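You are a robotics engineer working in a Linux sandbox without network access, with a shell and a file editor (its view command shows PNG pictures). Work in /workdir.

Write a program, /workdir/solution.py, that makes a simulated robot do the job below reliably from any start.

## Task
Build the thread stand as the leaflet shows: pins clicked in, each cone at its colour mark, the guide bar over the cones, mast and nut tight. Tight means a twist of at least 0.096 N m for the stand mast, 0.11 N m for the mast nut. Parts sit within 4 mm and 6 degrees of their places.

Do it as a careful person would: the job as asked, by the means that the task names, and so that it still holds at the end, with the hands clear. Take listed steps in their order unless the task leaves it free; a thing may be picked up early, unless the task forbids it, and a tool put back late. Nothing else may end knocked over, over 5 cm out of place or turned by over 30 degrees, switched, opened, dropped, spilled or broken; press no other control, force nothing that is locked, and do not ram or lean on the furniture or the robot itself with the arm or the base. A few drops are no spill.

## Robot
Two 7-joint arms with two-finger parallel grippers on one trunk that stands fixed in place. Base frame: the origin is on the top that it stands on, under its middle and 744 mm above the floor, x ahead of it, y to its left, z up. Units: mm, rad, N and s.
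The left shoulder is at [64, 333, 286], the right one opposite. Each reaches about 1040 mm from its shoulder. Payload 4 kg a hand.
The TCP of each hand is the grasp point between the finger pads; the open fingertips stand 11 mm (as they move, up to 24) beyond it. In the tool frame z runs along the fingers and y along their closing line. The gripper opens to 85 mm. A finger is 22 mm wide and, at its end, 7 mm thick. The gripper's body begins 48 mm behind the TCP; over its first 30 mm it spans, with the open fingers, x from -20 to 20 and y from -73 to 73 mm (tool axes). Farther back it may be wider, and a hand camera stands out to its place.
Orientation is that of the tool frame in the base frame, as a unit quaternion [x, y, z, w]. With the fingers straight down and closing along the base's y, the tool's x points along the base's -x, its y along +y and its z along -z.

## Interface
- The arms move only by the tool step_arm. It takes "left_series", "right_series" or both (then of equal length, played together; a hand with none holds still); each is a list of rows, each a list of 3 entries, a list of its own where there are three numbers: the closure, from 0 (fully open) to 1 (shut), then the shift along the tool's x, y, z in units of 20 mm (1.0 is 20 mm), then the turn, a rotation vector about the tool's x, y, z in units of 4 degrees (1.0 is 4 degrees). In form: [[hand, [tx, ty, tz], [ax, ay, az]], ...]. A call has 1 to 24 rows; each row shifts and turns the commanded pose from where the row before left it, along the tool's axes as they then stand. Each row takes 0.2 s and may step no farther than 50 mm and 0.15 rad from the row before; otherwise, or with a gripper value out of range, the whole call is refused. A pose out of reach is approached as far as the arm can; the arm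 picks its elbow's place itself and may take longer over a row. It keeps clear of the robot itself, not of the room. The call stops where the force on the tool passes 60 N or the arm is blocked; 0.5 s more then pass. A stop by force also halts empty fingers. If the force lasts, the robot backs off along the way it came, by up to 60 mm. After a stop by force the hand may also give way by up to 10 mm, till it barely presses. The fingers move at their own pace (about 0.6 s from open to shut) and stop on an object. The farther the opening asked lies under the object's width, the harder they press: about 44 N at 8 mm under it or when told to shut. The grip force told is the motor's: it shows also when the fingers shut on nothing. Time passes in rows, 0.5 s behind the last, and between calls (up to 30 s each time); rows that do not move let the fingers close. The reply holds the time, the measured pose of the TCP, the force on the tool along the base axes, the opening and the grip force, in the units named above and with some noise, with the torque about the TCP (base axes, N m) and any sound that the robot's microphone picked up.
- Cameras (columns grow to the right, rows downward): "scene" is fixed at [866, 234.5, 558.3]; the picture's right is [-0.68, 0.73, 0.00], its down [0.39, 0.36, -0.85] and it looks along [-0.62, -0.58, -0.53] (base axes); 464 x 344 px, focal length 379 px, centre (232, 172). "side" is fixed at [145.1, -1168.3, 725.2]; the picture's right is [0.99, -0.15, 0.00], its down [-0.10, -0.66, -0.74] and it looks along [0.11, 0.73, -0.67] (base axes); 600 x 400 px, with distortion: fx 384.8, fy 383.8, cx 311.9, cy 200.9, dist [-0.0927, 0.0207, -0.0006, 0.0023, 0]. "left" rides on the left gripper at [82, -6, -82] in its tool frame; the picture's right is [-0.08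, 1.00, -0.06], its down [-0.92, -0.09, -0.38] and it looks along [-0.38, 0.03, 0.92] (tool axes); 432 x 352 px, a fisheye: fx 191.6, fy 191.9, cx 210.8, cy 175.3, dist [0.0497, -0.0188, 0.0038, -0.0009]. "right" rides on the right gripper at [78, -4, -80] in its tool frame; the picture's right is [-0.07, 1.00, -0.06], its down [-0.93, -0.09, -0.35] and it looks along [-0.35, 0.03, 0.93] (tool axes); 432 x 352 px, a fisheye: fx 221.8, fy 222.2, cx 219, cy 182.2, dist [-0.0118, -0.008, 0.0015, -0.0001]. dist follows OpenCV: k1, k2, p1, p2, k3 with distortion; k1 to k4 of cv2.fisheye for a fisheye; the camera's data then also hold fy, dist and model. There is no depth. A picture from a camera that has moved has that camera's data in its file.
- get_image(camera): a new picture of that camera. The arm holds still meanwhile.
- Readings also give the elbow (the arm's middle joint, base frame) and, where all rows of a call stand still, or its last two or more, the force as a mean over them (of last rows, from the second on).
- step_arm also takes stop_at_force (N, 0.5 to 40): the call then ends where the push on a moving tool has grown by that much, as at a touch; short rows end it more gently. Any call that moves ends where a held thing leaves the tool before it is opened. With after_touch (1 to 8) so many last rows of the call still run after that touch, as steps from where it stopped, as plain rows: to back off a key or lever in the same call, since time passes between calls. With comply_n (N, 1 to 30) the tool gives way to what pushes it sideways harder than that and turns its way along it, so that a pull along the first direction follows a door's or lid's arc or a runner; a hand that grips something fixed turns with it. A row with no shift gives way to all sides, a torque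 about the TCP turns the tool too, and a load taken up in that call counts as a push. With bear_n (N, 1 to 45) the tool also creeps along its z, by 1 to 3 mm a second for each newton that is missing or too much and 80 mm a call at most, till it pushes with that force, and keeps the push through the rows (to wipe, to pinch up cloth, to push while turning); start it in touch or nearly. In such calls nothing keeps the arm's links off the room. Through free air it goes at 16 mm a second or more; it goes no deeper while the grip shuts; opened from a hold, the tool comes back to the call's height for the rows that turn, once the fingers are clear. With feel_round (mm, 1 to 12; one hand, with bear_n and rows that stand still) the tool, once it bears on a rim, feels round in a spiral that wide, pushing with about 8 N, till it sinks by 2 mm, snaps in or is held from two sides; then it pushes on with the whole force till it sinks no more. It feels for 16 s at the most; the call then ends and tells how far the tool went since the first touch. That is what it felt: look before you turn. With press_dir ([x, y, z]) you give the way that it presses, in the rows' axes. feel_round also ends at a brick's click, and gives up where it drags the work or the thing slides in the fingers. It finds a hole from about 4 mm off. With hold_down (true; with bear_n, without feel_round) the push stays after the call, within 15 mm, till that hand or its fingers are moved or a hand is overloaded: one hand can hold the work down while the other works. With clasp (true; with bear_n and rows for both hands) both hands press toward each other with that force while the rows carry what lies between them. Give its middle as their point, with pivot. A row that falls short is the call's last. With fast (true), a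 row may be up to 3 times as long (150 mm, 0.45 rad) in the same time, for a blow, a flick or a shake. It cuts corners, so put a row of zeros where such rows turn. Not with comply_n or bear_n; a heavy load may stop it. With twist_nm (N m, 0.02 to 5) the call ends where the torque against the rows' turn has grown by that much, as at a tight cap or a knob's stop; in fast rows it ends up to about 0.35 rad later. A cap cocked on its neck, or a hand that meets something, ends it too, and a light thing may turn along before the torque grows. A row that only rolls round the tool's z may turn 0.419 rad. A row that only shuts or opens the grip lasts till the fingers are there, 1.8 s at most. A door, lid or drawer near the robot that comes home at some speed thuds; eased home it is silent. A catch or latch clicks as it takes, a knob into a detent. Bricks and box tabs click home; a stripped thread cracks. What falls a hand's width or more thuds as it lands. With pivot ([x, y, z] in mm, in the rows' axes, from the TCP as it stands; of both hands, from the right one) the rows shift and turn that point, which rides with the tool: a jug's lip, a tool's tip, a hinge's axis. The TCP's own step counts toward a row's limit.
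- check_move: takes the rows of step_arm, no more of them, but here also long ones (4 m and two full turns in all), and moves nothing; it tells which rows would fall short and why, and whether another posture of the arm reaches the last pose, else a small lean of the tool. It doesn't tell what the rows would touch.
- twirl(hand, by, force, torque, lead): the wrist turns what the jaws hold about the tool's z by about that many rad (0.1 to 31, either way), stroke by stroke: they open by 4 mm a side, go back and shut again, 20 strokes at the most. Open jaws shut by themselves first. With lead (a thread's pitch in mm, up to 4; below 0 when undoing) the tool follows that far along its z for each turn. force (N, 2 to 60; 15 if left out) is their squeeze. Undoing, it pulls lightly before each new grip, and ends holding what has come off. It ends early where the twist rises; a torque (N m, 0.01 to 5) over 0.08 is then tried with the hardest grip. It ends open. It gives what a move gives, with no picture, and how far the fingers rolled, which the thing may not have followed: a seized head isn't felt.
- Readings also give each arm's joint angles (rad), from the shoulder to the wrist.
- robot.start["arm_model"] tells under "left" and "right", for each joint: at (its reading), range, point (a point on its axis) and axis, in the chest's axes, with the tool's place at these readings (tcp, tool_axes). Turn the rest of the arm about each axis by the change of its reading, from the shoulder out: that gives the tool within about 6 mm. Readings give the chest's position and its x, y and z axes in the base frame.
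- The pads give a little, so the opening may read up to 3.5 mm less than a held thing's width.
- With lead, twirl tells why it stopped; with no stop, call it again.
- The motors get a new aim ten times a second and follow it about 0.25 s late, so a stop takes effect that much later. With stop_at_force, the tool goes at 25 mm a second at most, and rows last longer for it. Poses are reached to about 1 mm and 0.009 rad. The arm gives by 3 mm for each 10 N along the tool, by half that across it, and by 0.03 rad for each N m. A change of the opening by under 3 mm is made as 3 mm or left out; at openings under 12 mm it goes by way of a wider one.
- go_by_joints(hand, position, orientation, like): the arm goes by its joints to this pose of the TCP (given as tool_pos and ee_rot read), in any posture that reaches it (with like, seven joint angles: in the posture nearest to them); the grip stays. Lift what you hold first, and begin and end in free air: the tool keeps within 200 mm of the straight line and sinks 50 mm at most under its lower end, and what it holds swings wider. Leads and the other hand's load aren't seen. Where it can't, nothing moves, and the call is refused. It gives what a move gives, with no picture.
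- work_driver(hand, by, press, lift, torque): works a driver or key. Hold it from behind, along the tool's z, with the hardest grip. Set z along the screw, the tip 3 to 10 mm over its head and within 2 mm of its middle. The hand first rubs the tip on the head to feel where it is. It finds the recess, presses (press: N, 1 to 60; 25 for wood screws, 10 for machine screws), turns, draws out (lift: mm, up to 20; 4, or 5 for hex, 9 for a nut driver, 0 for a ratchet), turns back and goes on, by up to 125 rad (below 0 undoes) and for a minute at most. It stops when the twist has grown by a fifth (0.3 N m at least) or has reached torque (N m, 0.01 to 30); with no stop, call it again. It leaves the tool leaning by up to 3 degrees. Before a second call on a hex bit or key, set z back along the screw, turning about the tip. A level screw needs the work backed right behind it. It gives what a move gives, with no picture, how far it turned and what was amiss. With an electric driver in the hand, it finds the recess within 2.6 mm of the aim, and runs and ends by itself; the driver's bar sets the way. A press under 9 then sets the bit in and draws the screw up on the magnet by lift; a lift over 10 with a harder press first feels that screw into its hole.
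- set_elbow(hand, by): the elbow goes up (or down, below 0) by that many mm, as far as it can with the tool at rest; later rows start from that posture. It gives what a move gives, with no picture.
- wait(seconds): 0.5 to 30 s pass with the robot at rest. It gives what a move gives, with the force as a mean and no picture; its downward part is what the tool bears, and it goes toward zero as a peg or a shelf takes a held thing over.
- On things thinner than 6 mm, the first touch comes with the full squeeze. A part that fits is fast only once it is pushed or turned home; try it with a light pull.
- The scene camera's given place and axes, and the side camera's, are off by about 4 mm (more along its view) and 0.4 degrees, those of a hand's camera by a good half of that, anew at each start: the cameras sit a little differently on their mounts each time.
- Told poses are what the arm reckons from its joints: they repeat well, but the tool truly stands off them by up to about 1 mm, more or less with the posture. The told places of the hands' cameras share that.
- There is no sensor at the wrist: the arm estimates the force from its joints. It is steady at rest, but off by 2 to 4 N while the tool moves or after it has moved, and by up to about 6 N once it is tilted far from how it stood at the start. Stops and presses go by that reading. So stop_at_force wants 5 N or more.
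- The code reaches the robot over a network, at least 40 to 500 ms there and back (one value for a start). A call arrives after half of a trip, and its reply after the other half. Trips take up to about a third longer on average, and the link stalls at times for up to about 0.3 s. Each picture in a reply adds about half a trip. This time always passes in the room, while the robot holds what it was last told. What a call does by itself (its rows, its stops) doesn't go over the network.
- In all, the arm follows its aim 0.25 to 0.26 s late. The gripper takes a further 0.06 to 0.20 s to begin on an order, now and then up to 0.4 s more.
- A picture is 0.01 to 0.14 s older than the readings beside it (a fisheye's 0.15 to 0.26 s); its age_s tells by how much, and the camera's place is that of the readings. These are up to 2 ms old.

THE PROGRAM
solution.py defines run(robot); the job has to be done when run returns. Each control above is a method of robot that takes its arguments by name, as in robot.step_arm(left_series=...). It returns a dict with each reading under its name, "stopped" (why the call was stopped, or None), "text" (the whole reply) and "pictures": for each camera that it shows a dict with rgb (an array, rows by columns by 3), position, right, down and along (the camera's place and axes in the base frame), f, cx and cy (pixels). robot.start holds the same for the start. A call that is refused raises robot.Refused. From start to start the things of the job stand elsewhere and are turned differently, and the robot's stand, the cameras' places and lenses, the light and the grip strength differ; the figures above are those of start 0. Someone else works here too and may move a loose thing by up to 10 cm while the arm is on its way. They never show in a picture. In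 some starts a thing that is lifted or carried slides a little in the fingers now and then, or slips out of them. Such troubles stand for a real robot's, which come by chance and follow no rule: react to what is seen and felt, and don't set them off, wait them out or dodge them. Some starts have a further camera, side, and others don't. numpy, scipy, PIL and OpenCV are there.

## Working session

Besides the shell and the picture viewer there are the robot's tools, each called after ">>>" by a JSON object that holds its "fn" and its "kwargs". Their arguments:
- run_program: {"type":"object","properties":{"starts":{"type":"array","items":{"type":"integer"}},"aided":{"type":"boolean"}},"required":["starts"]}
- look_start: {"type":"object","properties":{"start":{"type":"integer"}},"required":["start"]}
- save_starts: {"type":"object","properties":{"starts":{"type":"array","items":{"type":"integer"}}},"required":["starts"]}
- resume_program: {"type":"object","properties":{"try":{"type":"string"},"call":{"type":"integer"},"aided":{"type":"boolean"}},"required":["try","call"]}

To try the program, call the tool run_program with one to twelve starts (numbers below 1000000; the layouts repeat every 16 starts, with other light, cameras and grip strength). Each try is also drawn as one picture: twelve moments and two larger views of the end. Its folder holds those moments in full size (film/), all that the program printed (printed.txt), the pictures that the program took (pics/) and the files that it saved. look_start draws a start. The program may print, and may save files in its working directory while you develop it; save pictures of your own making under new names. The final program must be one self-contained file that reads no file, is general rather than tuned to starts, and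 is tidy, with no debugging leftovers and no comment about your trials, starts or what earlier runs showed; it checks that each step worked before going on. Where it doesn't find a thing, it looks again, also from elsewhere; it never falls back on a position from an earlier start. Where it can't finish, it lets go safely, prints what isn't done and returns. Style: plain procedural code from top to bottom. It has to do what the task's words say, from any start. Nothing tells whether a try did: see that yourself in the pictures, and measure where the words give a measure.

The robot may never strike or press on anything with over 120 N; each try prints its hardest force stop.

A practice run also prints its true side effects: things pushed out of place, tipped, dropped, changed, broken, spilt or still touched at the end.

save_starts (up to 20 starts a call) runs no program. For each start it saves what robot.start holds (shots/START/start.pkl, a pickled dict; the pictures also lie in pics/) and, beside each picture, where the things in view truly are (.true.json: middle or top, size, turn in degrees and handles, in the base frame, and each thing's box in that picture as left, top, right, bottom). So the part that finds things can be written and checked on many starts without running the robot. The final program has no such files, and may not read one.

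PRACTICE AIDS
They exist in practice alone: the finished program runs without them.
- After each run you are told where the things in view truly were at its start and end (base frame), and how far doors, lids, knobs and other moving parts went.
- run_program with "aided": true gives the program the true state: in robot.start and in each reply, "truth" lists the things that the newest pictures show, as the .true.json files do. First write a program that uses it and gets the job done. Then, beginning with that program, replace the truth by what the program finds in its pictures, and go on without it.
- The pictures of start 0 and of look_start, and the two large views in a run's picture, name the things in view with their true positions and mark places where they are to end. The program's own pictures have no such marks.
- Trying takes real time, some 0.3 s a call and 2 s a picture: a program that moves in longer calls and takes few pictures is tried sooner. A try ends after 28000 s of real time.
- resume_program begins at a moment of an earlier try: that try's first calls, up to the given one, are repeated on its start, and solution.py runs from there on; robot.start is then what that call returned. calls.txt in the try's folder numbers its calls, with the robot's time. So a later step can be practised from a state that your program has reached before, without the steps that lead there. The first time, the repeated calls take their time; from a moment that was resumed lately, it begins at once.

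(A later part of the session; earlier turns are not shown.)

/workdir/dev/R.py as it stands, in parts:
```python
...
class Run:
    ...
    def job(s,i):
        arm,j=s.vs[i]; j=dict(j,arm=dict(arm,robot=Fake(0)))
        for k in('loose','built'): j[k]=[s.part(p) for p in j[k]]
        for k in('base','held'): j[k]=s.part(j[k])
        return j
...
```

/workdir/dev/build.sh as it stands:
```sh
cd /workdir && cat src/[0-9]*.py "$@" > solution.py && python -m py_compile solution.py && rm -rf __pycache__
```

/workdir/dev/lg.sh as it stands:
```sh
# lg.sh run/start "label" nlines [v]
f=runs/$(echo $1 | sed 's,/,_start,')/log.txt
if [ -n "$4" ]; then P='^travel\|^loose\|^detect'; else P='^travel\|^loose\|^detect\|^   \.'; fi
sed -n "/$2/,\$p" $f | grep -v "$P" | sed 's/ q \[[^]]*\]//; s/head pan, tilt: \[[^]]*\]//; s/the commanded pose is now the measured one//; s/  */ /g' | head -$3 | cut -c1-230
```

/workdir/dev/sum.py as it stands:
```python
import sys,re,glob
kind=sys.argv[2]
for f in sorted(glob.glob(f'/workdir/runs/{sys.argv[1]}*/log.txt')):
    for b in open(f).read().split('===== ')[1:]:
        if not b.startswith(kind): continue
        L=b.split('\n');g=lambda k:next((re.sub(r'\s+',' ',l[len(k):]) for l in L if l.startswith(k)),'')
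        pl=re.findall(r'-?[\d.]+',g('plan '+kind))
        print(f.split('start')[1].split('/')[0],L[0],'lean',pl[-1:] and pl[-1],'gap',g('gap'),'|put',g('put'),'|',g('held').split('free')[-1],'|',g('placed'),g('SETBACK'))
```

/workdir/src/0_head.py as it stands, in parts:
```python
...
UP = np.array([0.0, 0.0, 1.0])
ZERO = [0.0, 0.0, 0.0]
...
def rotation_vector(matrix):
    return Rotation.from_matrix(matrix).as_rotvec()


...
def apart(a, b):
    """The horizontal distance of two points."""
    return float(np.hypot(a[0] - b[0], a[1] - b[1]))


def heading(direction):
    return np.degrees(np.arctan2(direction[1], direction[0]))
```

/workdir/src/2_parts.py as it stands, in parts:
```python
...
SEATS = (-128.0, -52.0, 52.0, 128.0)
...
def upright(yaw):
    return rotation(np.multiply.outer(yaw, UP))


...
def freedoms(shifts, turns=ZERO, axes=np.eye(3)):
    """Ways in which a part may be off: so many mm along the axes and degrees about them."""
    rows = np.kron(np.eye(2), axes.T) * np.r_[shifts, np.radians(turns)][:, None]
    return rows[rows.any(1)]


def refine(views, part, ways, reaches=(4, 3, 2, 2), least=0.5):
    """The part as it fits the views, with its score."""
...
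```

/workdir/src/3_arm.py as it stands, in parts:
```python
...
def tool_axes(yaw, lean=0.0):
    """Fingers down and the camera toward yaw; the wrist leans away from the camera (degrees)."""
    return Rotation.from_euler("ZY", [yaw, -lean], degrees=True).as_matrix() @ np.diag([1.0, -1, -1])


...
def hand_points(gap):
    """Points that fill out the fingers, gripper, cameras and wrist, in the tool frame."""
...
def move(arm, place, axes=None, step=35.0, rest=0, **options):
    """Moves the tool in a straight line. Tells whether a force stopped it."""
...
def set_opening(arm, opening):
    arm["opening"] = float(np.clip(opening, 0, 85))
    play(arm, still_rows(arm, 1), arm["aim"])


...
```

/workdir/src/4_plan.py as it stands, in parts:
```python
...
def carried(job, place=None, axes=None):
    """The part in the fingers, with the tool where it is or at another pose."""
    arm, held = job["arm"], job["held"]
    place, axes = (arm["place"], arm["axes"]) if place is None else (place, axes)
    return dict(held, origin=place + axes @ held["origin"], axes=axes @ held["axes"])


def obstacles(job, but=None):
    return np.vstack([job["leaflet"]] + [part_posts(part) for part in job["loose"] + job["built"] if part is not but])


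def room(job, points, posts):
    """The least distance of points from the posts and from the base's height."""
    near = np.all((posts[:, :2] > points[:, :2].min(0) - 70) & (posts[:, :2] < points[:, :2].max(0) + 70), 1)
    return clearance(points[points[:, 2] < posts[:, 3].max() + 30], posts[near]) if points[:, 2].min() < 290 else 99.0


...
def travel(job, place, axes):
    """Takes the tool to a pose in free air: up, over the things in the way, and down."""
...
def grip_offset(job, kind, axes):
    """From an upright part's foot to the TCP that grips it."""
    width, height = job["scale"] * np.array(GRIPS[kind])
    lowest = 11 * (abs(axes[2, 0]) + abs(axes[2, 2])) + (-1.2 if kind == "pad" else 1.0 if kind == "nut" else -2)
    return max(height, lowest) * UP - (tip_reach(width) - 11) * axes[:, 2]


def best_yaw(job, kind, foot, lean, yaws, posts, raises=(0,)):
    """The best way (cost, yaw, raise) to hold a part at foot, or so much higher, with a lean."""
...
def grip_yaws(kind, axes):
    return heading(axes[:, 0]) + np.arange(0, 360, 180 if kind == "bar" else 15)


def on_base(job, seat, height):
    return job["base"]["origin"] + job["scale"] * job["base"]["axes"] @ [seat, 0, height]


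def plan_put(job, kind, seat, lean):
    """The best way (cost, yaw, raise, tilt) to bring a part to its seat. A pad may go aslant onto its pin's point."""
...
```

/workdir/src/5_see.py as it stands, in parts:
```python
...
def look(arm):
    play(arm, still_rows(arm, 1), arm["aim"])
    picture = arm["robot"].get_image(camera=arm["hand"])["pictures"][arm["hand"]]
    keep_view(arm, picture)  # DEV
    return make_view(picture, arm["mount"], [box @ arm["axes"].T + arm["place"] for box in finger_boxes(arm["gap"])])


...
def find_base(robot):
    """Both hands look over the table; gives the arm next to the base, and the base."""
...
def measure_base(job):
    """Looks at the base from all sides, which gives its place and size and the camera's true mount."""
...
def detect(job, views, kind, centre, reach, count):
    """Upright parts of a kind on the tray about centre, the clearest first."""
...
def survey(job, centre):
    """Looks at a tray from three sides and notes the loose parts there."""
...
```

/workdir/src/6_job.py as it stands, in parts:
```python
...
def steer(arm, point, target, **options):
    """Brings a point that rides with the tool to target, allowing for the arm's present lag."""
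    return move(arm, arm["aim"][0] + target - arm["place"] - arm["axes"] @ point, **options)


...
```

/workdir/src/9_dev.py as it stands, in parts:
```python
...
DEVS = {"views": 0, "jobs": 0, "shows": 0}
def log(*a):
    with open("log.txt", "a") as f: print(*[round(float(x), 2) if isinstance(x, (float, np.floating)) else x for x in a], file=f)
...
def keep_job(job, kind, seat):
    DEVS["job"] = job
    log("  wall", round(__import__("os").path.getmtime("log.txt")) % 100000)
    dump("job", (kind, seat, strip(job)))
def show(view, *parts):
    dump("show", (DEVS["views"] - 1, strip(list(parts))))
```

View /workdir/dev/a.png

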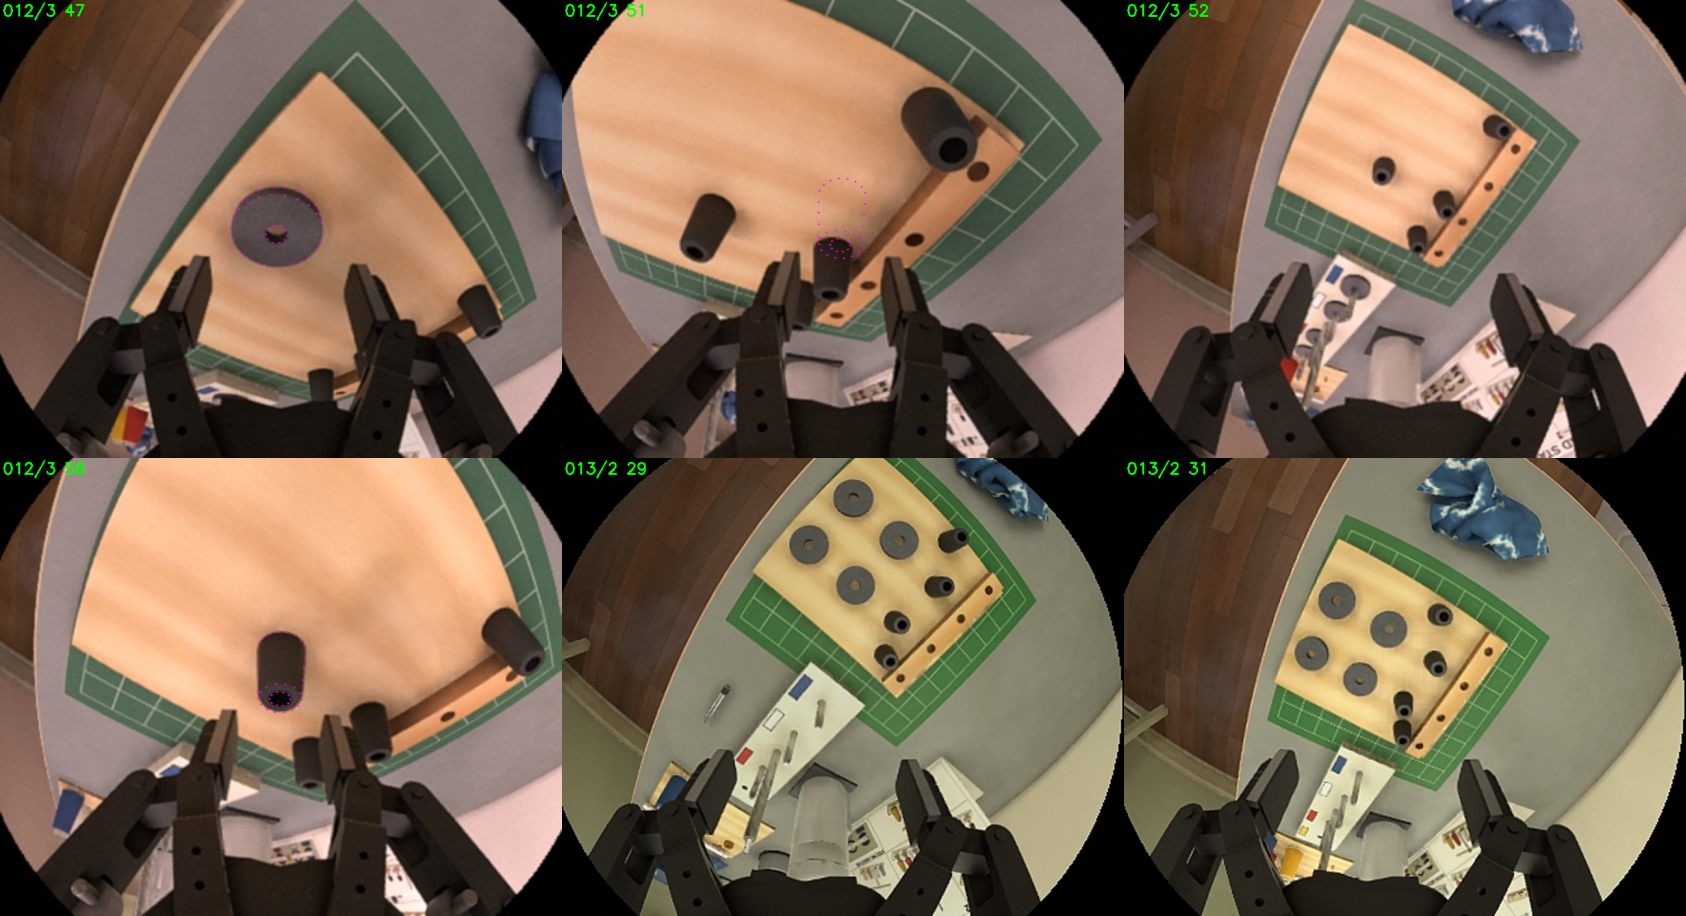

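```bash
cd /workdir && python dev/sum.py 013 pad | cut -c1-170 | sed 's/  */ /g' | awk '$1==8||$1==10||$1==14||$1==15||$1==0||$1==5||$1==6'; sh dev/lg.sh 013/14 "stops so far" 2 v; grep -B9 -A3 -m1 "stops so far" runs/013_start14/log.txt | sed 's/head pan, tilt: \[[^]]*\]//' | cut -c1-250
```

```text
0 pad -52.0 0 lean -8 gap 51.1 51.96 |put 38.52 304.02 59.66 -5 | 0.52 [ 0.9 0.33 -1.05] [-0.36 0.05 0. ] | 0.49 [-0.46 0.29 -1.34] 
0 pad 52.0 0 lean -8 gap 51.6 51.96 |put 42.16 393.91 59.66 -10 | 0.53 [ 0.48 -0.14 -0.56] [-0.58 -1.08 -0. ] | 0.52 [-0.78 0.14 -1.21] 
0 pad -128.0 0 lean -8 gap 51.6 51.96 |put 13.63 304.01 24 0 | 0.46 [ 0.15 -0.02 -1.7 ] [ 0.14 1.6 -0. ] | 0.53 [-0.46 0.39 -1.46] 
0 pad 128.0 0 lean -8 gap 51.1 51.96 |put 24.2 363.94 48 0 | 0.6 [ 0.08 -0.18 -0.37] [ 0.75 2.55 -0. ] | 0.53 [-0.12 -0.3 -1.75] 
10 pad -52.0 0 lean -8 gap 48.0 49.94 |put 13.14 316.21 16 0 | 0.5 [ 0.19 -0.39 -0.2 ] [ 0.31 -0.48 -0. ] | 0.44 [-0.43 -0.3 -1.47] 
10 pad 52.0 0 lean -8 gap 49.9 49.94 |put 58.53 391.25 57.34 -10 | 0.01 [-0.47 -0.09 -0.97] [ 0.02 -0.64 -0. ] | 0.01 [-0.07 0.07 0.29] 
10 pad -128.0 0 lean 0 gap 48.0 49.94 |put 11.58 301.3 16 0 | 0.52 [-0.01 -0.43 -0.21] [ 0.31 -0.28 0. ] | 0.51 [ 0.17 0.38 -0.71] 
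10 pad 128.0 0 lean -8 gap 48.4 49.94 |put 33.67 346.39 57.34 -5 | 0.55 [ 1.21 -0.17 -0.52] [ 0.19 2. -0. ] | 0.51 [-0.15 -0.07 -1.53] 
14 pad -52.0 0 lean -8 gap 53.9 54.17 |put 14.21 303.66 24 0 | 0.59 [-0.27 0.24 -0.47] [-0.31 -0.47 0. ] | 0.49 [ 0.05 0.2 -2.38] 
14 pad 52.0 0 lean -8 gap 51.1 54.17 |put 39.11 393.56 62.19 -5 | 0.52 [ 0.62 -0.36 0.15] [ 0.2 -1.52 -0. ] | 0.49 [-0.76 -0.09 -1.82] 
14 pad -128.0 0 lean -8 gap 52.8 54.17 |put 14.13 303.66 24 0 | 0.44 [-0.19 0.54 -0.93] [-0.21 -1.22 0. ] | 0.52 [-0.09 0.51 -1.57] 
14 pad 128.0 0 lean -8 gap 52.8 54.17 |put 25.05 363.56 48 0 | 0.6 [-0.01 0.2 -0.48] [-0.42 -0.64 0. ] | 0.52 [ 0.07 -0.1 -2.24] 
15 pad -52.0 0 lean -8 gap 50.8 51.31 |put 38.46 312.52 58.92 -5 | 0.56 [-0.88 0.32 -1.11] [-0.33 -0.82 -0. ] | 0.49 [-0.9 0.02 -2.45] 
15 pad 52.0 0 lean 0 gap |put | | no grip suits the pad
15 pad 52.0 1 lean 0 gap |put | | no grip suits the pad
15 pad 52.0 2 lean 0 gap |put | | no grip suits the pad
5 pad -52.0 0 lean -8 gap 52.8 53.07 |put 38.4 305.3 60.93 -5 | 0.45 [ 0.53 0.41 -1.12] [-0.51 -1.23 -0. ] | 0.5 [-0.74 -0.29 -0.65] 
5 pad 52.0 0 lean -8 gap 52.8 53.07 |put 42.12 395.22 60.93 -10 | 0.47 [ 0.5 -0.03 -0.21] [-0.68 -1.53 0. ] | 0.54 [-0.36 0.57 -1.26] 
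5 pad -128.0 0 lean -8 gap 52.8 53.07 |put 13.47 305.31 24 0 | 0.39 [ 0.52 -0.09 -1.07] [-0.38 -2. -0. ] | 0.5 [-0.31 0.4 -0.97] 
5 pad 128.0 0 lean -8 gap 52.8 53.07 |put 35.48 380.31 60.93 -5 | 0.57 [ 0.13 -0.08 -0.21] [-0.64 -2.38 0. ] | 0.52 [-0.35 -0.39 -0.91] 
6 pad -52.0 0 lean -8 gap 43.2 50.73 |put | | the pad is not in the fingers
6 pad -52.0 1 lean -8 gap 50.4 50.73 |put 42.71 340.59 56 0 | 0.54 [ 0.71 -0.08 -0.31] [0.21 1.59 0. ] | 0.54 [ 0.14 0.46 -1.18] 
6 pad 52.0 0 lean -8 gap 50.9 50.73 |put 39.1 415.53 58.24 -5 | 0.45 [ 0.14 -0.09 0.12] [-0.2 -1.23 -0. ] | 0.57 [-0.09 -0.03 -1.34] 
6 pad -128.0 0 lean -8 gap 48.5 50.73 |put 12.93 325.6 24 0 | 0.46 [ 0.58 -0.13 -1.29] [ 0.4 -0.52 0. ] | 0.53 [ 0.21 -0.13 -1.29] 
6 pad 128.0 0 lean -8 gap 49.2 50.73 |put 12.92 400.52 24 0 | 0.54 [-0.16 0.14 -0.02] [-0.13 -1.26 -0. ] | 0.52 [-0.65 0.41 -1.08] 
8 pad -52.0 0 lean -8 gap 52.8 53.05 |put 22.84 327.51 40 0 | 0.53 [-0.18 -0.32 0.09] [-0.15 0.05 0. ] | 0.52 [-0.24 0.21 -3.06] 
8 pad 52.0 0 lean -8 gap 52.8 53.05 |put 42.55 417.38 60.91 -10 | 0.62 [-0.12 -0.01 0.1 ] [0.45 2.1 0. ] | 0.57 [-1.02 0.51 -2.07] 
8 pad -128.0 0 lean -8 gap 52.8 53.05 |put 13.49 327.5 24 0 | -0.05 [-0.68 0.08 -1.33] [-0.01 -1.37 0. ] | 0.03 [ 0.13 -0.09 -1.52] 
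8 pad 128.0 0 lean -8 gap 51.9 53.05 |put 35.46 402.4 60.91 -5 | 0.67 [ 0.18 -0.05 0.47] [ 0.22 -0.29 -0. ] | 0.56 [-0.08 -0.28 -2.36] 
 . 723.4 r [183.4, -539.2, 118.5] F [0.1, -0.2, 1.2] g 0.0 30.4 heard: snap stops so far: 1, the hardest at 60 N stopped in row 16 (right hand): the force on the tool passed its limit at 60 N (the readings are from after the stop)
pressed [ 0.94 -1.11 -0.97] ['snap']
depth 6.18 over home [ 0.49 -0.5   8.86]
   . 712.2 r [183.3, -539.3, 92.9] F [-0.4, -1.6, 0.8] g 26.2 0.0 q [-1.   0.3  0.   2.4 -0.   0.4  0.1]
   . 713.5 r [183.1, -539.3, 141.1] F [0.2, -1.3, 0.2] g 26.2 0.1 q [-1.   0.1  0.   2.4 -0.   0.6  0.1]
press 0.0
   . 715.7 r [183.1, -539.5, 140.8] F [0.2, -1.3, 0.1] g 0.0 33.5 q [-1.   0.1  0.   2.4 -0.   0.6  0.1]
travel [ 182.55 -538.13  139.47] top 139.47 [-1.03  0.13  0.02  2.37 -0.01  0.64  0.08] [-1.05  0.13 -0.    2.38  0.    0.63 -0.  ]
   . 716.8 r [183.1, -539.5, 140.8] F [0.2, -1.3, 0.1] g 0.0 33.2 q [-1.   0.1  0.   2.4 -0.   0.6  0.1]
   . 718.2 r [182.2, -538.0, 139.1] F [-0.3, -2.1, -0.1] g 0.0 33.0 q [-1.   0.1  0.   2.4 -0.   0.6  0. ]
   . 719.3 r [182.2, -538.0, 139.2] F [-0.3, -2.1, -0.1] g 0.0 32.7 q [-1.   0.1  0.   2.4 -0.   0.6  0. ]
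   . 723.4 r [183.4, -539.2, 118.5] F [0.1, -0.2, 1.2] g 0.0 30.4 q [-1.   0.2  0.   2.4 -0.   0.5  0. ] heard: snap stops so far: 1, the hardest at 60 N stopped in row 16 (right hand): the force on the tool passed its limit at 60 N (the readings are
pressed [ 0.94 -1.11 -0.97] ['snap']
   . 724.6 r [183.0, -538.0, 154.7] F [0.1, -0.4, 0.1] g 0.0 32.8 q [-1.   0.1  0.   2.4 -0.   0.7  0. ] stops so far: 1, the hardest at 60 N
   . 726.1 r [183.0, -538.2, 154.4] F [0.1, -0.4, 0.3] g 39.9 0.1 q [-1.   0.1  0.   2.4 -0.   0.7  0. ] stops so far: 1, the hardest at 60 N
```

```bash
cd /workdir/dev && cat > t9.py <<'E'
from R import *
for name,kind in (('013_start8','nut'),('013_start10','nut'),('013_start15','pad')):
    r=Run(name); j=r.job(len(r.vs)-1); arm=j['arm']; seat=0 if kind=='nut' else 52.
    print(name,'base r',apart(j['base']['origin'],arm['shoulder']),'seat r',[round(apart(on_base(j,s,0),arm['shoulder'])) for s in SEATS],j['base']['origin'])
    for p in j['loose']:
        if p['kind']==kind:
            print(p['origin'],apart(p['origin'],arm['shoulder']))
            for lean in (0,-8,8,-16,16,-24,24,-32):
                print('  ',lean,plan_put(j,kind,seat,lean),best_yaw(j,kind,p['origin'],lean,grip_yaws(kind,p['axes']),obstacles(j,p)))
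            break
print(arm['model']['range'])
E
python t9.py; cd ..; for f in runs/013*/log.txt; do grep -A1 -m1 "^depth" $f | tail -1 | grep -o "stopped in row [0-9]*"; done | tr '\n' ' '
```

```text
013_start8 base r 155.43093241793443 seat r [232, 180, 145, 161] [213.69 306.9   21.08]
[ 77.38 617.58   7.35] 288.0034204914291
   0 (3.5209445330007885, 91.4159528157963, 0, 0) (inf, 0, 0)
   -8 (3.5209445330007885, 91.4159528157963, 0, 0) (0.005470496659593649, 90.0, 0)
   8 (3.5209445330007885, 91.4159528157963, 0, 0) (3.1810885242741636, 180.0, 0)
   -16 (3.5209445330007885, 91.4159528157963, 0, 0) (0.005470496659593649, 90.0, 0)
   16 (3.5209445330007885, 91.4159528157963, 0, 0) (2.3998768158551, 165.0, 0)
   -24 (3.5209445330007885, 91.4159528157963, 0, 0) (0.005470496659593649, 90.0, 0)
   24 (3.5209445330007885, 91.4159528157963, 0, 0) (2.05004065097312, 15.0, 0)
   -32 (3.5209445330007885, 91.4159528157963, 0, 0) (0.005470496659593649, 90.0, 0)
013_start10 base r 206.72715812101598 seat r [303, 243, 176, 148] [ 208.31 -474.32   18.96]
[ 131.37 -120.81    6.09] 221.05572018035386
   0 (3.5209445330007885, 55.761117078714925, 0, 0) (inf, 0, 0)
   -8 (3.5209445330007885, 55.761117078714925, 0, 0) (0.006530850610518502, 75.0, 0)
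   8 (3.5209445330007885, 55.761117078714925, 0, 0) (5.256599532157038, 210.0, 0)
   -16 (3.5209445330007885, 55.761117078714925, 0, 0) (0.006530850610518502, 75.0, 0)
   16 (3.5209445330007885, 55.761117078714925, 0, 0) (3.5836637012891193, 330.0, 0)
   -24 (3.5209445330007885, 55.761117078714925, 0, 0) (0.006530850610518502, 75.0, 0)
   24 (3.5209445330007885, 55.761117078714925, 0, 0) (3.1978445138317815, 165.0, 0)
   -32 (3.5209445330007885, 55.761117078714925, 0, 0) (0.006530850610518502, 75.0, 0)
013_start15 base r 126.16121371236312 seat r [212, 156, 112, 128] [ 168.52 -393.97   15.71]
[ 273.81 -771.81    2.09] 491.05263351439766
   0 (inf, 0, 0, 0) (0.16645462362877816, 315.0, 0)
   -8 (inf, 0, 0, -10) (0.18928126395074282, 315.0, 0)
   8 (inf, 0, 0, 0) (0.16645462362877816, 315.0, 0)
   -16 (40.957866384515086, 402.39043650424736, 58.91669504390259, -10) (0.5053875653776928, 315.0, 0)
   16 (inf, 0, 0, 0) (0.5180466051212518, 330.0, 0)
   -24 (42.009938013829135, 387.39043650424736, 48, 0) (0.5180466051212518, 330.0, 0)
   24 (40.83331006629258, 222.39043650424736, 58.91669504390259, 5) (1.038779608852797, 345.0, 0)
   -32 (21.731935940793615, 417.39043650424736, 40, 0) (0.5180466051212518, 330.0, 0)
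[[-3.05  3.05]
 [-2.2   2.2 ]
 [-3.05  3.05]
 [ 0.03  2.53]
 [-3.05  3.05]
 [-2.04  2.04]
 [-3.05  3.05]]
stopped in row 2 stopped in row 3 stopped in row 2 stopped in row 3 stopped in row 2 stopped in row 3 stopped in row 1 stopped in row 4 
```

```bash
cd /workdir && sh dev/lg.sh 013/8 "===== pad -128" 36 v | cut -c1-180; V=$(sh dev/lg.sh 013/8 "===== pad -128" 20 | grep view | awk '{print $2}' | head -3 | tr '\n' ',' | sed 's/,$//'); python dev/R.py 3 1.3 013/8:$V 013/10:62,64,68
```

```text
===== pad -128.0 0
 wall 62094
plan pad -128.0 (15.907117336857452, 330.0, -8)
 . 572.5 l [205.3, 361.2, 144.8] F [0.4, -1.5, 0.5] g 67.2 0.0 
 . 573.3 l [205.3, 361.2, 144.8] F [0.4, -1.5, 0.5] g 67.2 0.0 
 . 577.0 l [405.0, 76.1, 85.8] F [0.9, 0.0, 0.1] g 67.2 0.2 
 . 577.7 l [405.2, 75.4, 60.5] F [-0.1, -1.1, -0.1] g 67.2 0.0 
 . 578.5 l [405.2, 75.3, 60.9] F [-0.1, -1.1, -0.1] g 67.2 0.0 
 view 36
hover pad 0.7 [0.38 0.06 0. ]
 . 579.3 l [405.1, 75.9, 52.6] F [0.1, -1.1, 0.4] g 67.2 0.1 
 . 580.9 l [405.2, 75.7, 27.2] F [1.1, -0.6, 0.7] g 67.2 0.0 
 . 581.8 l [405.3, 75.5, 27.7] F [0.6, -0.6, -0.6] g 56.4 0.1 
 . 582.8 l [405.7, 75.5, 28.5] F [1.0, 0.1, 3.8] g 52.8 23.4 
 . 583.7 l [405.3, 75.6, 57.3] F [1.3, -0.6, -0.6] g 52.8 23.8 
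gap 52.8 53.05
put 13.49 327.5 24 0
 . 585.3 l [405.3, 75.8, 82.3] F [1.3, -0.5, -1.3] g 47.6 0.2 stopped in row 1 (left hand): the held thing left the tool; 
 . 587.4 l [241.9, 183.5, 151.2] F [1.1, -1.2, -1.2] g 47.2 0.1 
 . 588.2 l [242.4, 183.3, 151.0] F [1.0, -2.1, -0.4] g 47.6 0.1 
 . 588.9 l [242.3, 183.3, 151.0] F [1.0, -2.0, -0.4] g 47.6 0.0 
 view 37
stand 0.76 [0.09 0.45 0. ] -0.1
held -0.04 [-0.55 -0.04 0. ] free -0.05 [-0.68 0.08 -1.33] [-0.01 -1.37 0. ]
 . 589.9 l [242.7, 183.7, 132.5] F [1.4, -1.4, 0.3] g 47.6 0.0 
 . 590.7 l [242.6, 184.1, 128.3] F [-0.6, -1.2, 0.5] g 47.2 0.0 
 . 591.4 l [241.3, 182.8, 123.5] F [-0.1, -0.8, -0.5] g 47.2 0.0 
off [-1.06 -0.78 2.42]
 . 594.2 l [242.6, 183.3, 66.6] F [0.3, -1.5, 0.4] g 47.2 0.0 
depth 54.48 over home [ 0.24 -0.28 24.12]
 . 595.2 l [243.0, 183.7, 66.8] F [0.8, -0.4, 0.4] g 67.2 0.1 
 . 596.3 l [243.2, 183.3, 145.3] F [1.3, -1.9, -0.5] g 67.6 0.1 
 . 597.1 l [243.1, 183.4, 144.8] F [1.4, -2.0, -0.3] g 67.2 0.0 
 view 38
stand 0.77 [-0.23 0.13 0. ] -0.0
placed 0.03 [ 0.13 -0.09 -1.52]
```

View /workdir/dev/a.png

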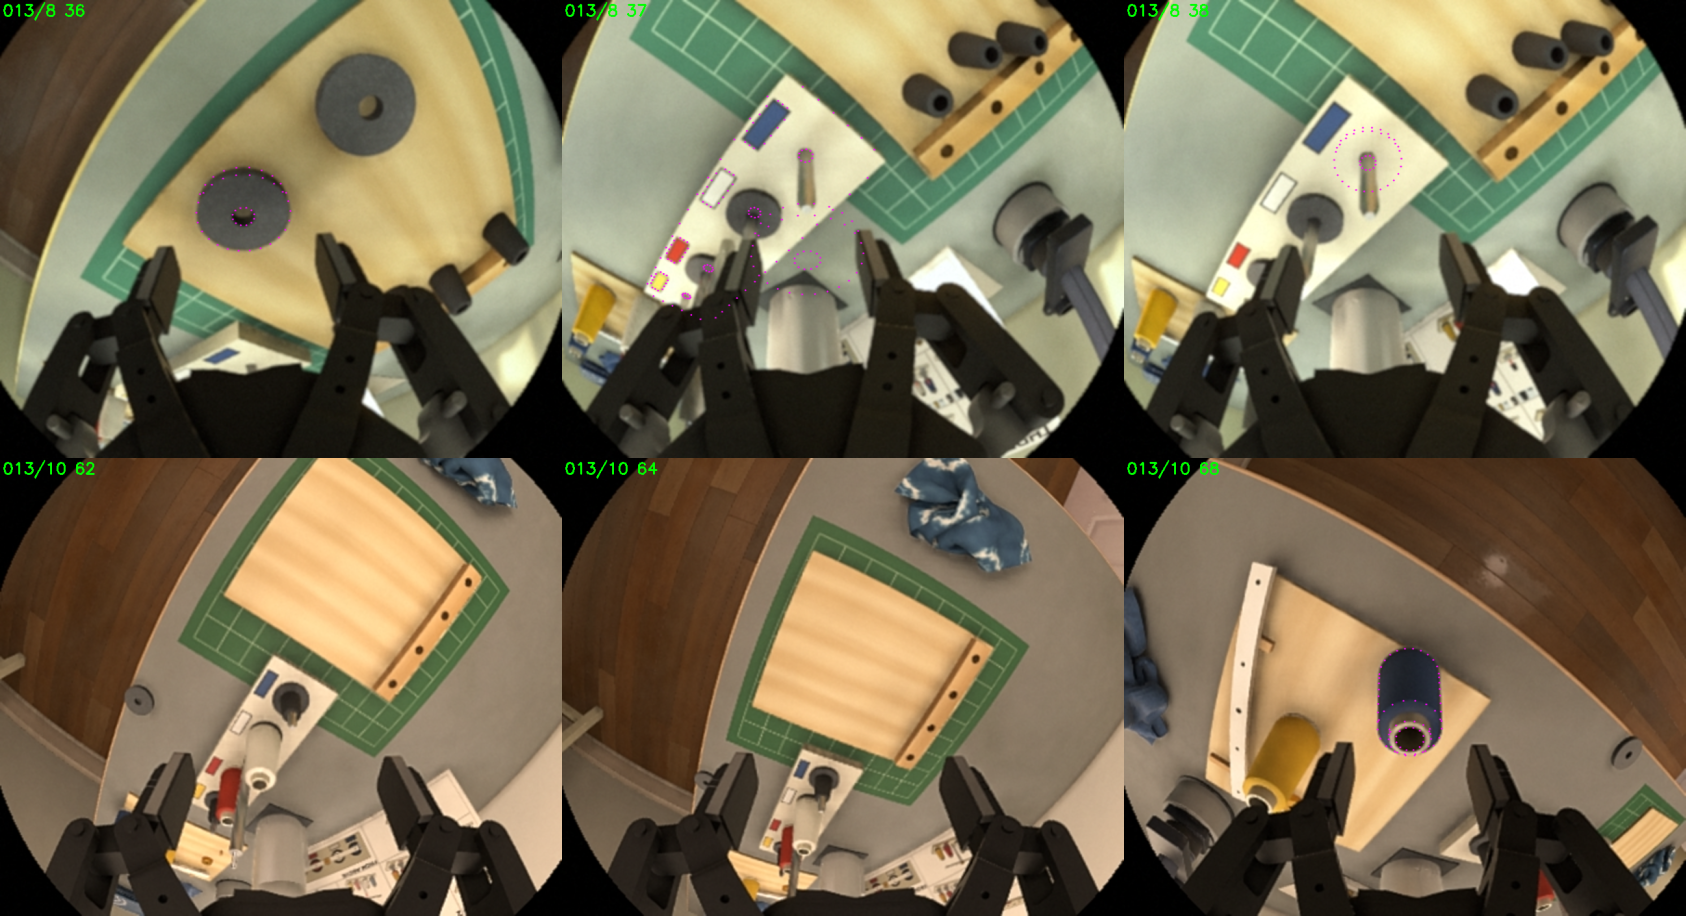

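```bash
cd /workdir/dev && cat > t9.py <<'E'
import re,glob,sys
for f in sorted(glob.glob('/workdir/runs/01[23]*/log.txt')):
    out=[]
    for b in open(f).read().split('===== ')[1:]:
        if not b.startswith(sys.argv[1]) or '\ngap' not in b: continue
        L=b.split('\n');i=next(i for i,l in enumerate(L) if l.startswith('gap'))
        w=float(L[i].split()[2]);N=lambda l:[float(x) for x in re.findall(r'-?\d+\.\d*',l)]
        k=4 if sys.argv[1]=='pad' else 3
        a,c=N(L[i-k]),N(L[i-2]);lean=re.findall(r'-?[\d.]+',next(l for l in L if l.startswith('plan')))[-1]
        out.append('L%s Fz%.1f>%.1f dz%.1f g%.1f N%.0f %s'%(lean,a[6],c[6],c[3]-a[3],c[7]-w,c[8],'LOST' if 'left the' in b else ''))
    print(f.split('start')[1].split('/')[0],' | '.join(out))
E
python t9.py pad; python t9.py nut; grep -h RES ../runs/01[01]*/log.txt
```

```text
1 L-8 Fz2.1>3.3 dz-24.7 g0.0 N27  | L-8 Fz0.7>3.0 dz-24.4 g-1.5 N29  | L0 Fz1.3>2.8 dz-25.0 g0.0 N28  | L-8 Fz0.5>2.7 dz-24.8 g-1.9 N29 
15 
3 L-8 Fz0.2>2.7 dz-23.4 g-0.6 N25  | L-8 Fz-0.3>1.8 dz-23.8 g-0.6 N28  | L-8 Fz-0.1>2.1 dz-23.7 g-0.6 N28  | L-8 Fz-0.5>2.5 dz-24.1 g-0.6 N28 
4 L-8 Fz0.2>2.7 dz-22.9 g-0.5 N30  | L-8 Fz-0.9>7.0 dz-21.8 g-11.7 N0 
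7 L-8 Fz3.6>3.5 dz-23.1 g-0.3 N35  | L-8 Fz1.6>3.3 dz-23.6 g-0.3 N35  | L0 Fz2.7>6.4 dz-23.4 g-1.8 N31  | L-8 Fz2.3>5.2 dz-22.9 g-1.8 N31 
9 L-8 Fz0.2>3.0 dz-23.2 g-2.8 N30  | L-8 Fz0.7>3.2 dz-23.4 g-0.3 N35  | L8 Fz1.3>2.7 dz-22.5 g-3.1 N27  | L0 Fz1.5>4.1 dz-22.7 g-2.8 N30 
0 L-8 Fz1.3>4.3 dz1.6 g-0.9 N22  | L-8 Fz0.4>1.9 dz1.5 g-0.4 N26  | L-8 Fz1.8>5.0 dz2.0 g-0.4 N26  | L-8 Fz0.6>5.5 dz1.9 g-0.9 N26 
10 L-8 Fz-2.3>0.6 dz1.9 g-1.9 N14  | L-8 Fz-1.2>2.4 dz2.0 g-0.0 N21 LOST | L0 Fz-0.3>3.1 dz1.7 g-1.9 N18  | L-8 Fz0.8>-0.6 dz1.3 g-1.5 N16 
11 L-8 Fz1.1>4.0 dz1.5 g0.2 N34  | L-8 Fz0.5>4.9 dz1.6 g0.2 N33  | L-8 Fz1.8>3.5 dz1.2 g0.2 N34  | L-8 Fz0.7>6.4 dz2.3 g-1.5 N21 LOST
12 L-8 Fz2.9>10.8 dz2.5 g-4.3 N6  | L-8 Fz4.0>8.0 dz2.2 g-1.0 N20  | L-8 Fz1.0>2.9 dz1.2 g-0.8 N20  | L-8 Fz3.3>7.3 dz2.2 g-0.8 N19 
13 L-8 Fz-0.6>1.1 dz1.7 g-6.4 N0 LOST | L-8 Fz-0.9>3.9 dz1.8 g-1.2 N23 LOST | L-8 Fz0.0>3.5 dz1.9 g-1.5 N24 
14 L-8 Fz-1.0>3.0 dz2.6 g-0.3 N22 LOST | L-8 Fz1.2>8.2 dz2.7 g-3.1 N20  | L-8 Fz2.1>6.0 dz2.5 g-1.4 N18  | L-8 Fz1.0>4.0 dz1.5 g-1.4 N21 
15 L-8 Fz1.1>5.2 dz1.6 g-0.5 N30 
2 
4 L-8 Fz-0.3>7.2 dz1.9 g-2.3 N13 LOST | L-8 Fz-0.4>1.7 dz2.0 g-0.3 N21 LOST | L-8 Fz-0.4>3.8 dz1.9 g-1.1 N22  | L-8 Fz-0.2>1.5 dz1.2 g-0.3 N21 LOST | L-8 Fz-1.2>0.8 dz1.6 g-1.9 N17 LOST | L-8 Fz0.2>1.9 dz1.3 g-0.7 N21  | L-8 Fz-0.1>2.9 dz1.4 g-1.1 N22  | L-8 Fz0.2>1.0 dz1.3 g-1.1 N21 
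5 L-8 Fz0.6>3.6 dz0.8 g-0.3 N22  | L-8 Fz-0.2>2.1 dz0.7 g-0.3 N22  | L-8 Fz0.4>3.1 dz0.4 g-0.3 N22  | L-8 Fz0.3>1.7 dz1.8 g-0.3 N23 
6 L-8 Fz-1.5>4.9 dz2.0 g-1.0 N24 LOST | L-8 Fz-0.2>4.6 dz2.2 g-0.3 N29  | L-8 Fz0.0>5.6 dz2.3 g-0.3 N33  | L-8 Fz2.3>5.7 dz2.6 g-2.2 N17  | L-8 Fz0.6>4.2 dz2.7 g-1.5 N24 LOST
8 L-8 Fz-0.1>2.1 dz1.2 g-0.2 N22  | L-8 Fz-0.5>1.1 dz0.4 g-0.2 N24  | L-8 Fz0.7>3.8 dz1.3 g-0.2 N23 LOST | L-8 Fz0.1>2.3 dz1.3 g-1.1 N20 
1 
15 
3 L0 Fz-0.8>-0.5 dz0.3 g-0.5 N27 
4 
7 
9 
0 
10 
11 L0 Fz0.6>1.1 dz0.3 g-0.6 N30 
12 L0 Fz1.3>1.4 dz0.1 g-0.9 N33 LOST | L0 Fz2.7>3.1 dz-0.3 g-0.9 N28 
13 
14 L0 Fz3.1>3.4 dz0.4 g-0.1 N35 LOST | L0 Fz1.5>1.3 dz0.1 g-0.5 N35 LOST
15 
2 
4 L0 Fz-0.2>-0.1 dz0.0 g-1.1 N29 LOST
5 L0 Fz1.8>2.5 dz0.4 g-0.4 N31 
6 L0 Fz2.1>2.4 dz0.2 g-0.4 N38 
8 
RES 0 3 touch -2.05 -0.55 gap -1.17 -1.17
RES 0 10 touch -2.07 -0.57 gap -1.17 -1.17
RES -8 3 touch -2.16 -0.56 gap -1.17 -1.17
RES -8 10 touch -2.0 -0.7 gap -1.17 -1.17
RES -24 3 touch -1.96 -0.66 gap -1.17 -2.77
RES -24 10 touch -1.91 -0.21 gap -0.77 -9.97
RES the pad slipped from the fingers
RES -40 3 touch -2.36 -1.16 gap -2.77 -3.17
RES -40 10 touch -2.35 -0.35 gap -9.57 -9.97
RES the pad slipped from the fingers
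RES -16 0 5 touch -2.08 -0.58 gap -2.37 -2.37 
RES 16 0 5 touch -2.43 -1.13 gap -1.17 -5.57 
RES 24 0 4 touch -2.47 -0.67 gap -2.77 -13.57 LOST
RES -24 5.6 4 touch -1.94 -0.54 gap -1.17 -1.57 
RES -24 0 4 touch -1.91 -0.81 gap -1.17 5.23 LOST
RES -24 -3 4 touch -2.28 -0.78 gap -1.17 -4.37 LOST
RES a pose is out of reach
RES -32 3.5 4 touch -1.91 -0.81 gap -0.37 -0.37 
RES -16 4 10 touch -2.29 -0.79 gap -0.37 -0.37 
RES -24 5.6 10 touch -1.97 -0.97 gap -0.37 -0.37 
RES there is no free way
```

```bash
cd /workdir && cat > dev/e3.py <<'E'
def run(robot):
    arm, base = find_base(robot)
    job = {"arm": arm, "base": base, "scale": base["scale"], "loose": [], "built": [], "held": None,
           "leaflet": [(*(base["origin"] + base["axes"] @ [x, 245, 0])[:2], 50, 270) for x in range(-150, 151, 50)]}
    measure_base(job)
    job["trays"] = [job["base"]["origin"] + job["base"]["axes"] @ [x, -30, 0] for x in (330, -330)]
    for centre in job["trays"]:
        survey(job, centre)
    keep_job(job,'pad',0)
    pads=[p for p in job['loose'] if p['kind']=='pad']
    width=54*job['scale'];rng=np.random.default_rng(int(base['origin'][0]*100))
    cases=[(l,d,s,t) for l,d in ((0,0),(-8,0),(-16,4),(-24,5.6),(-32,3.5)) for s in (3,6,10,20) for t in (0,2.5)]
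    rng.shuffle(cases)
    for n,(lean,dx,squeeze,back) in enumerate(cases):
        if not pads: break
        part=pads[n%len(pads)];yaw=heading(part['origin']-arm['shoulder'])+rng.uniform(-18,18)
        try:
            axes=tool_axes(yaw,lean)
            if room(job,hand_points(width+10)@axes.T+part['origin']+grip_offset(job,'pad',axes),obstacles(job,part))<2: log('RES skip room');continue
            travel(job,part['origin']+grip_offset(job,'pad',axes)+40*UP,axes);set_opening(arm,width+8)
            part.update(detect(job,[look(arm)],'pad',part['origin'],40,0)[0])
            if part['score']<.35: pads=[p for p in pads if p is not part];log('RES skip');continue
            place=part['origin']+grip_offset(job,'pad',axes)-dx*upright(np.radians(yaw))[:,0]
            move(arm,place+4*UP); steer(arm,ZERO,place-7*UP,stop_at_force=5,step=1)
            z0=arm['place'][2]-place[2]
            if back: move(arm,arm['aim'][0]+back*UP)
            set_opening(arm,width-squeeze);g=arm['gap'];z1=arm['place'][2]-place[2];fz=arm['force'][2]
            job['held']=dict(part,origin=(part["origin"]-arm["place"])@arm["axes"]*[1,0,1],axes=arm["axes"].T@part["axes"])
            if g<width-3.5: show(look(arm),carried(job))
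            st=move(arm,arm['place']+15*UP,rest=22)
            view=look(arm);p=carried(job)
            free=refine([view],p,freedoms([3,1,3],[2,6,0],arm["axes"]),(6,5,4,3,3),0.2);show(view,free)
            log('RES',lean,squeeze,back,'LOST' if st else 'ok',z0,z1,fz,g-width,arm['gap']-width,free['score'],*((free["origin"]-p["origin"])@arm["axes"]),*(np.degrees(rotation_vector(free["axes"]@p["axes"].T))@arm["axes"])[:2],DEVS['views']-1)
            if not st: move(arm,place+2*UP)
        except Setback as e: log('RES skip',e)
        job['held']=None
        set_opening(arm,width+10);move(arm,arm['place']+30*UP)
E
sh dev/build.sh dev/e3.py
```

```text
(no output)
```

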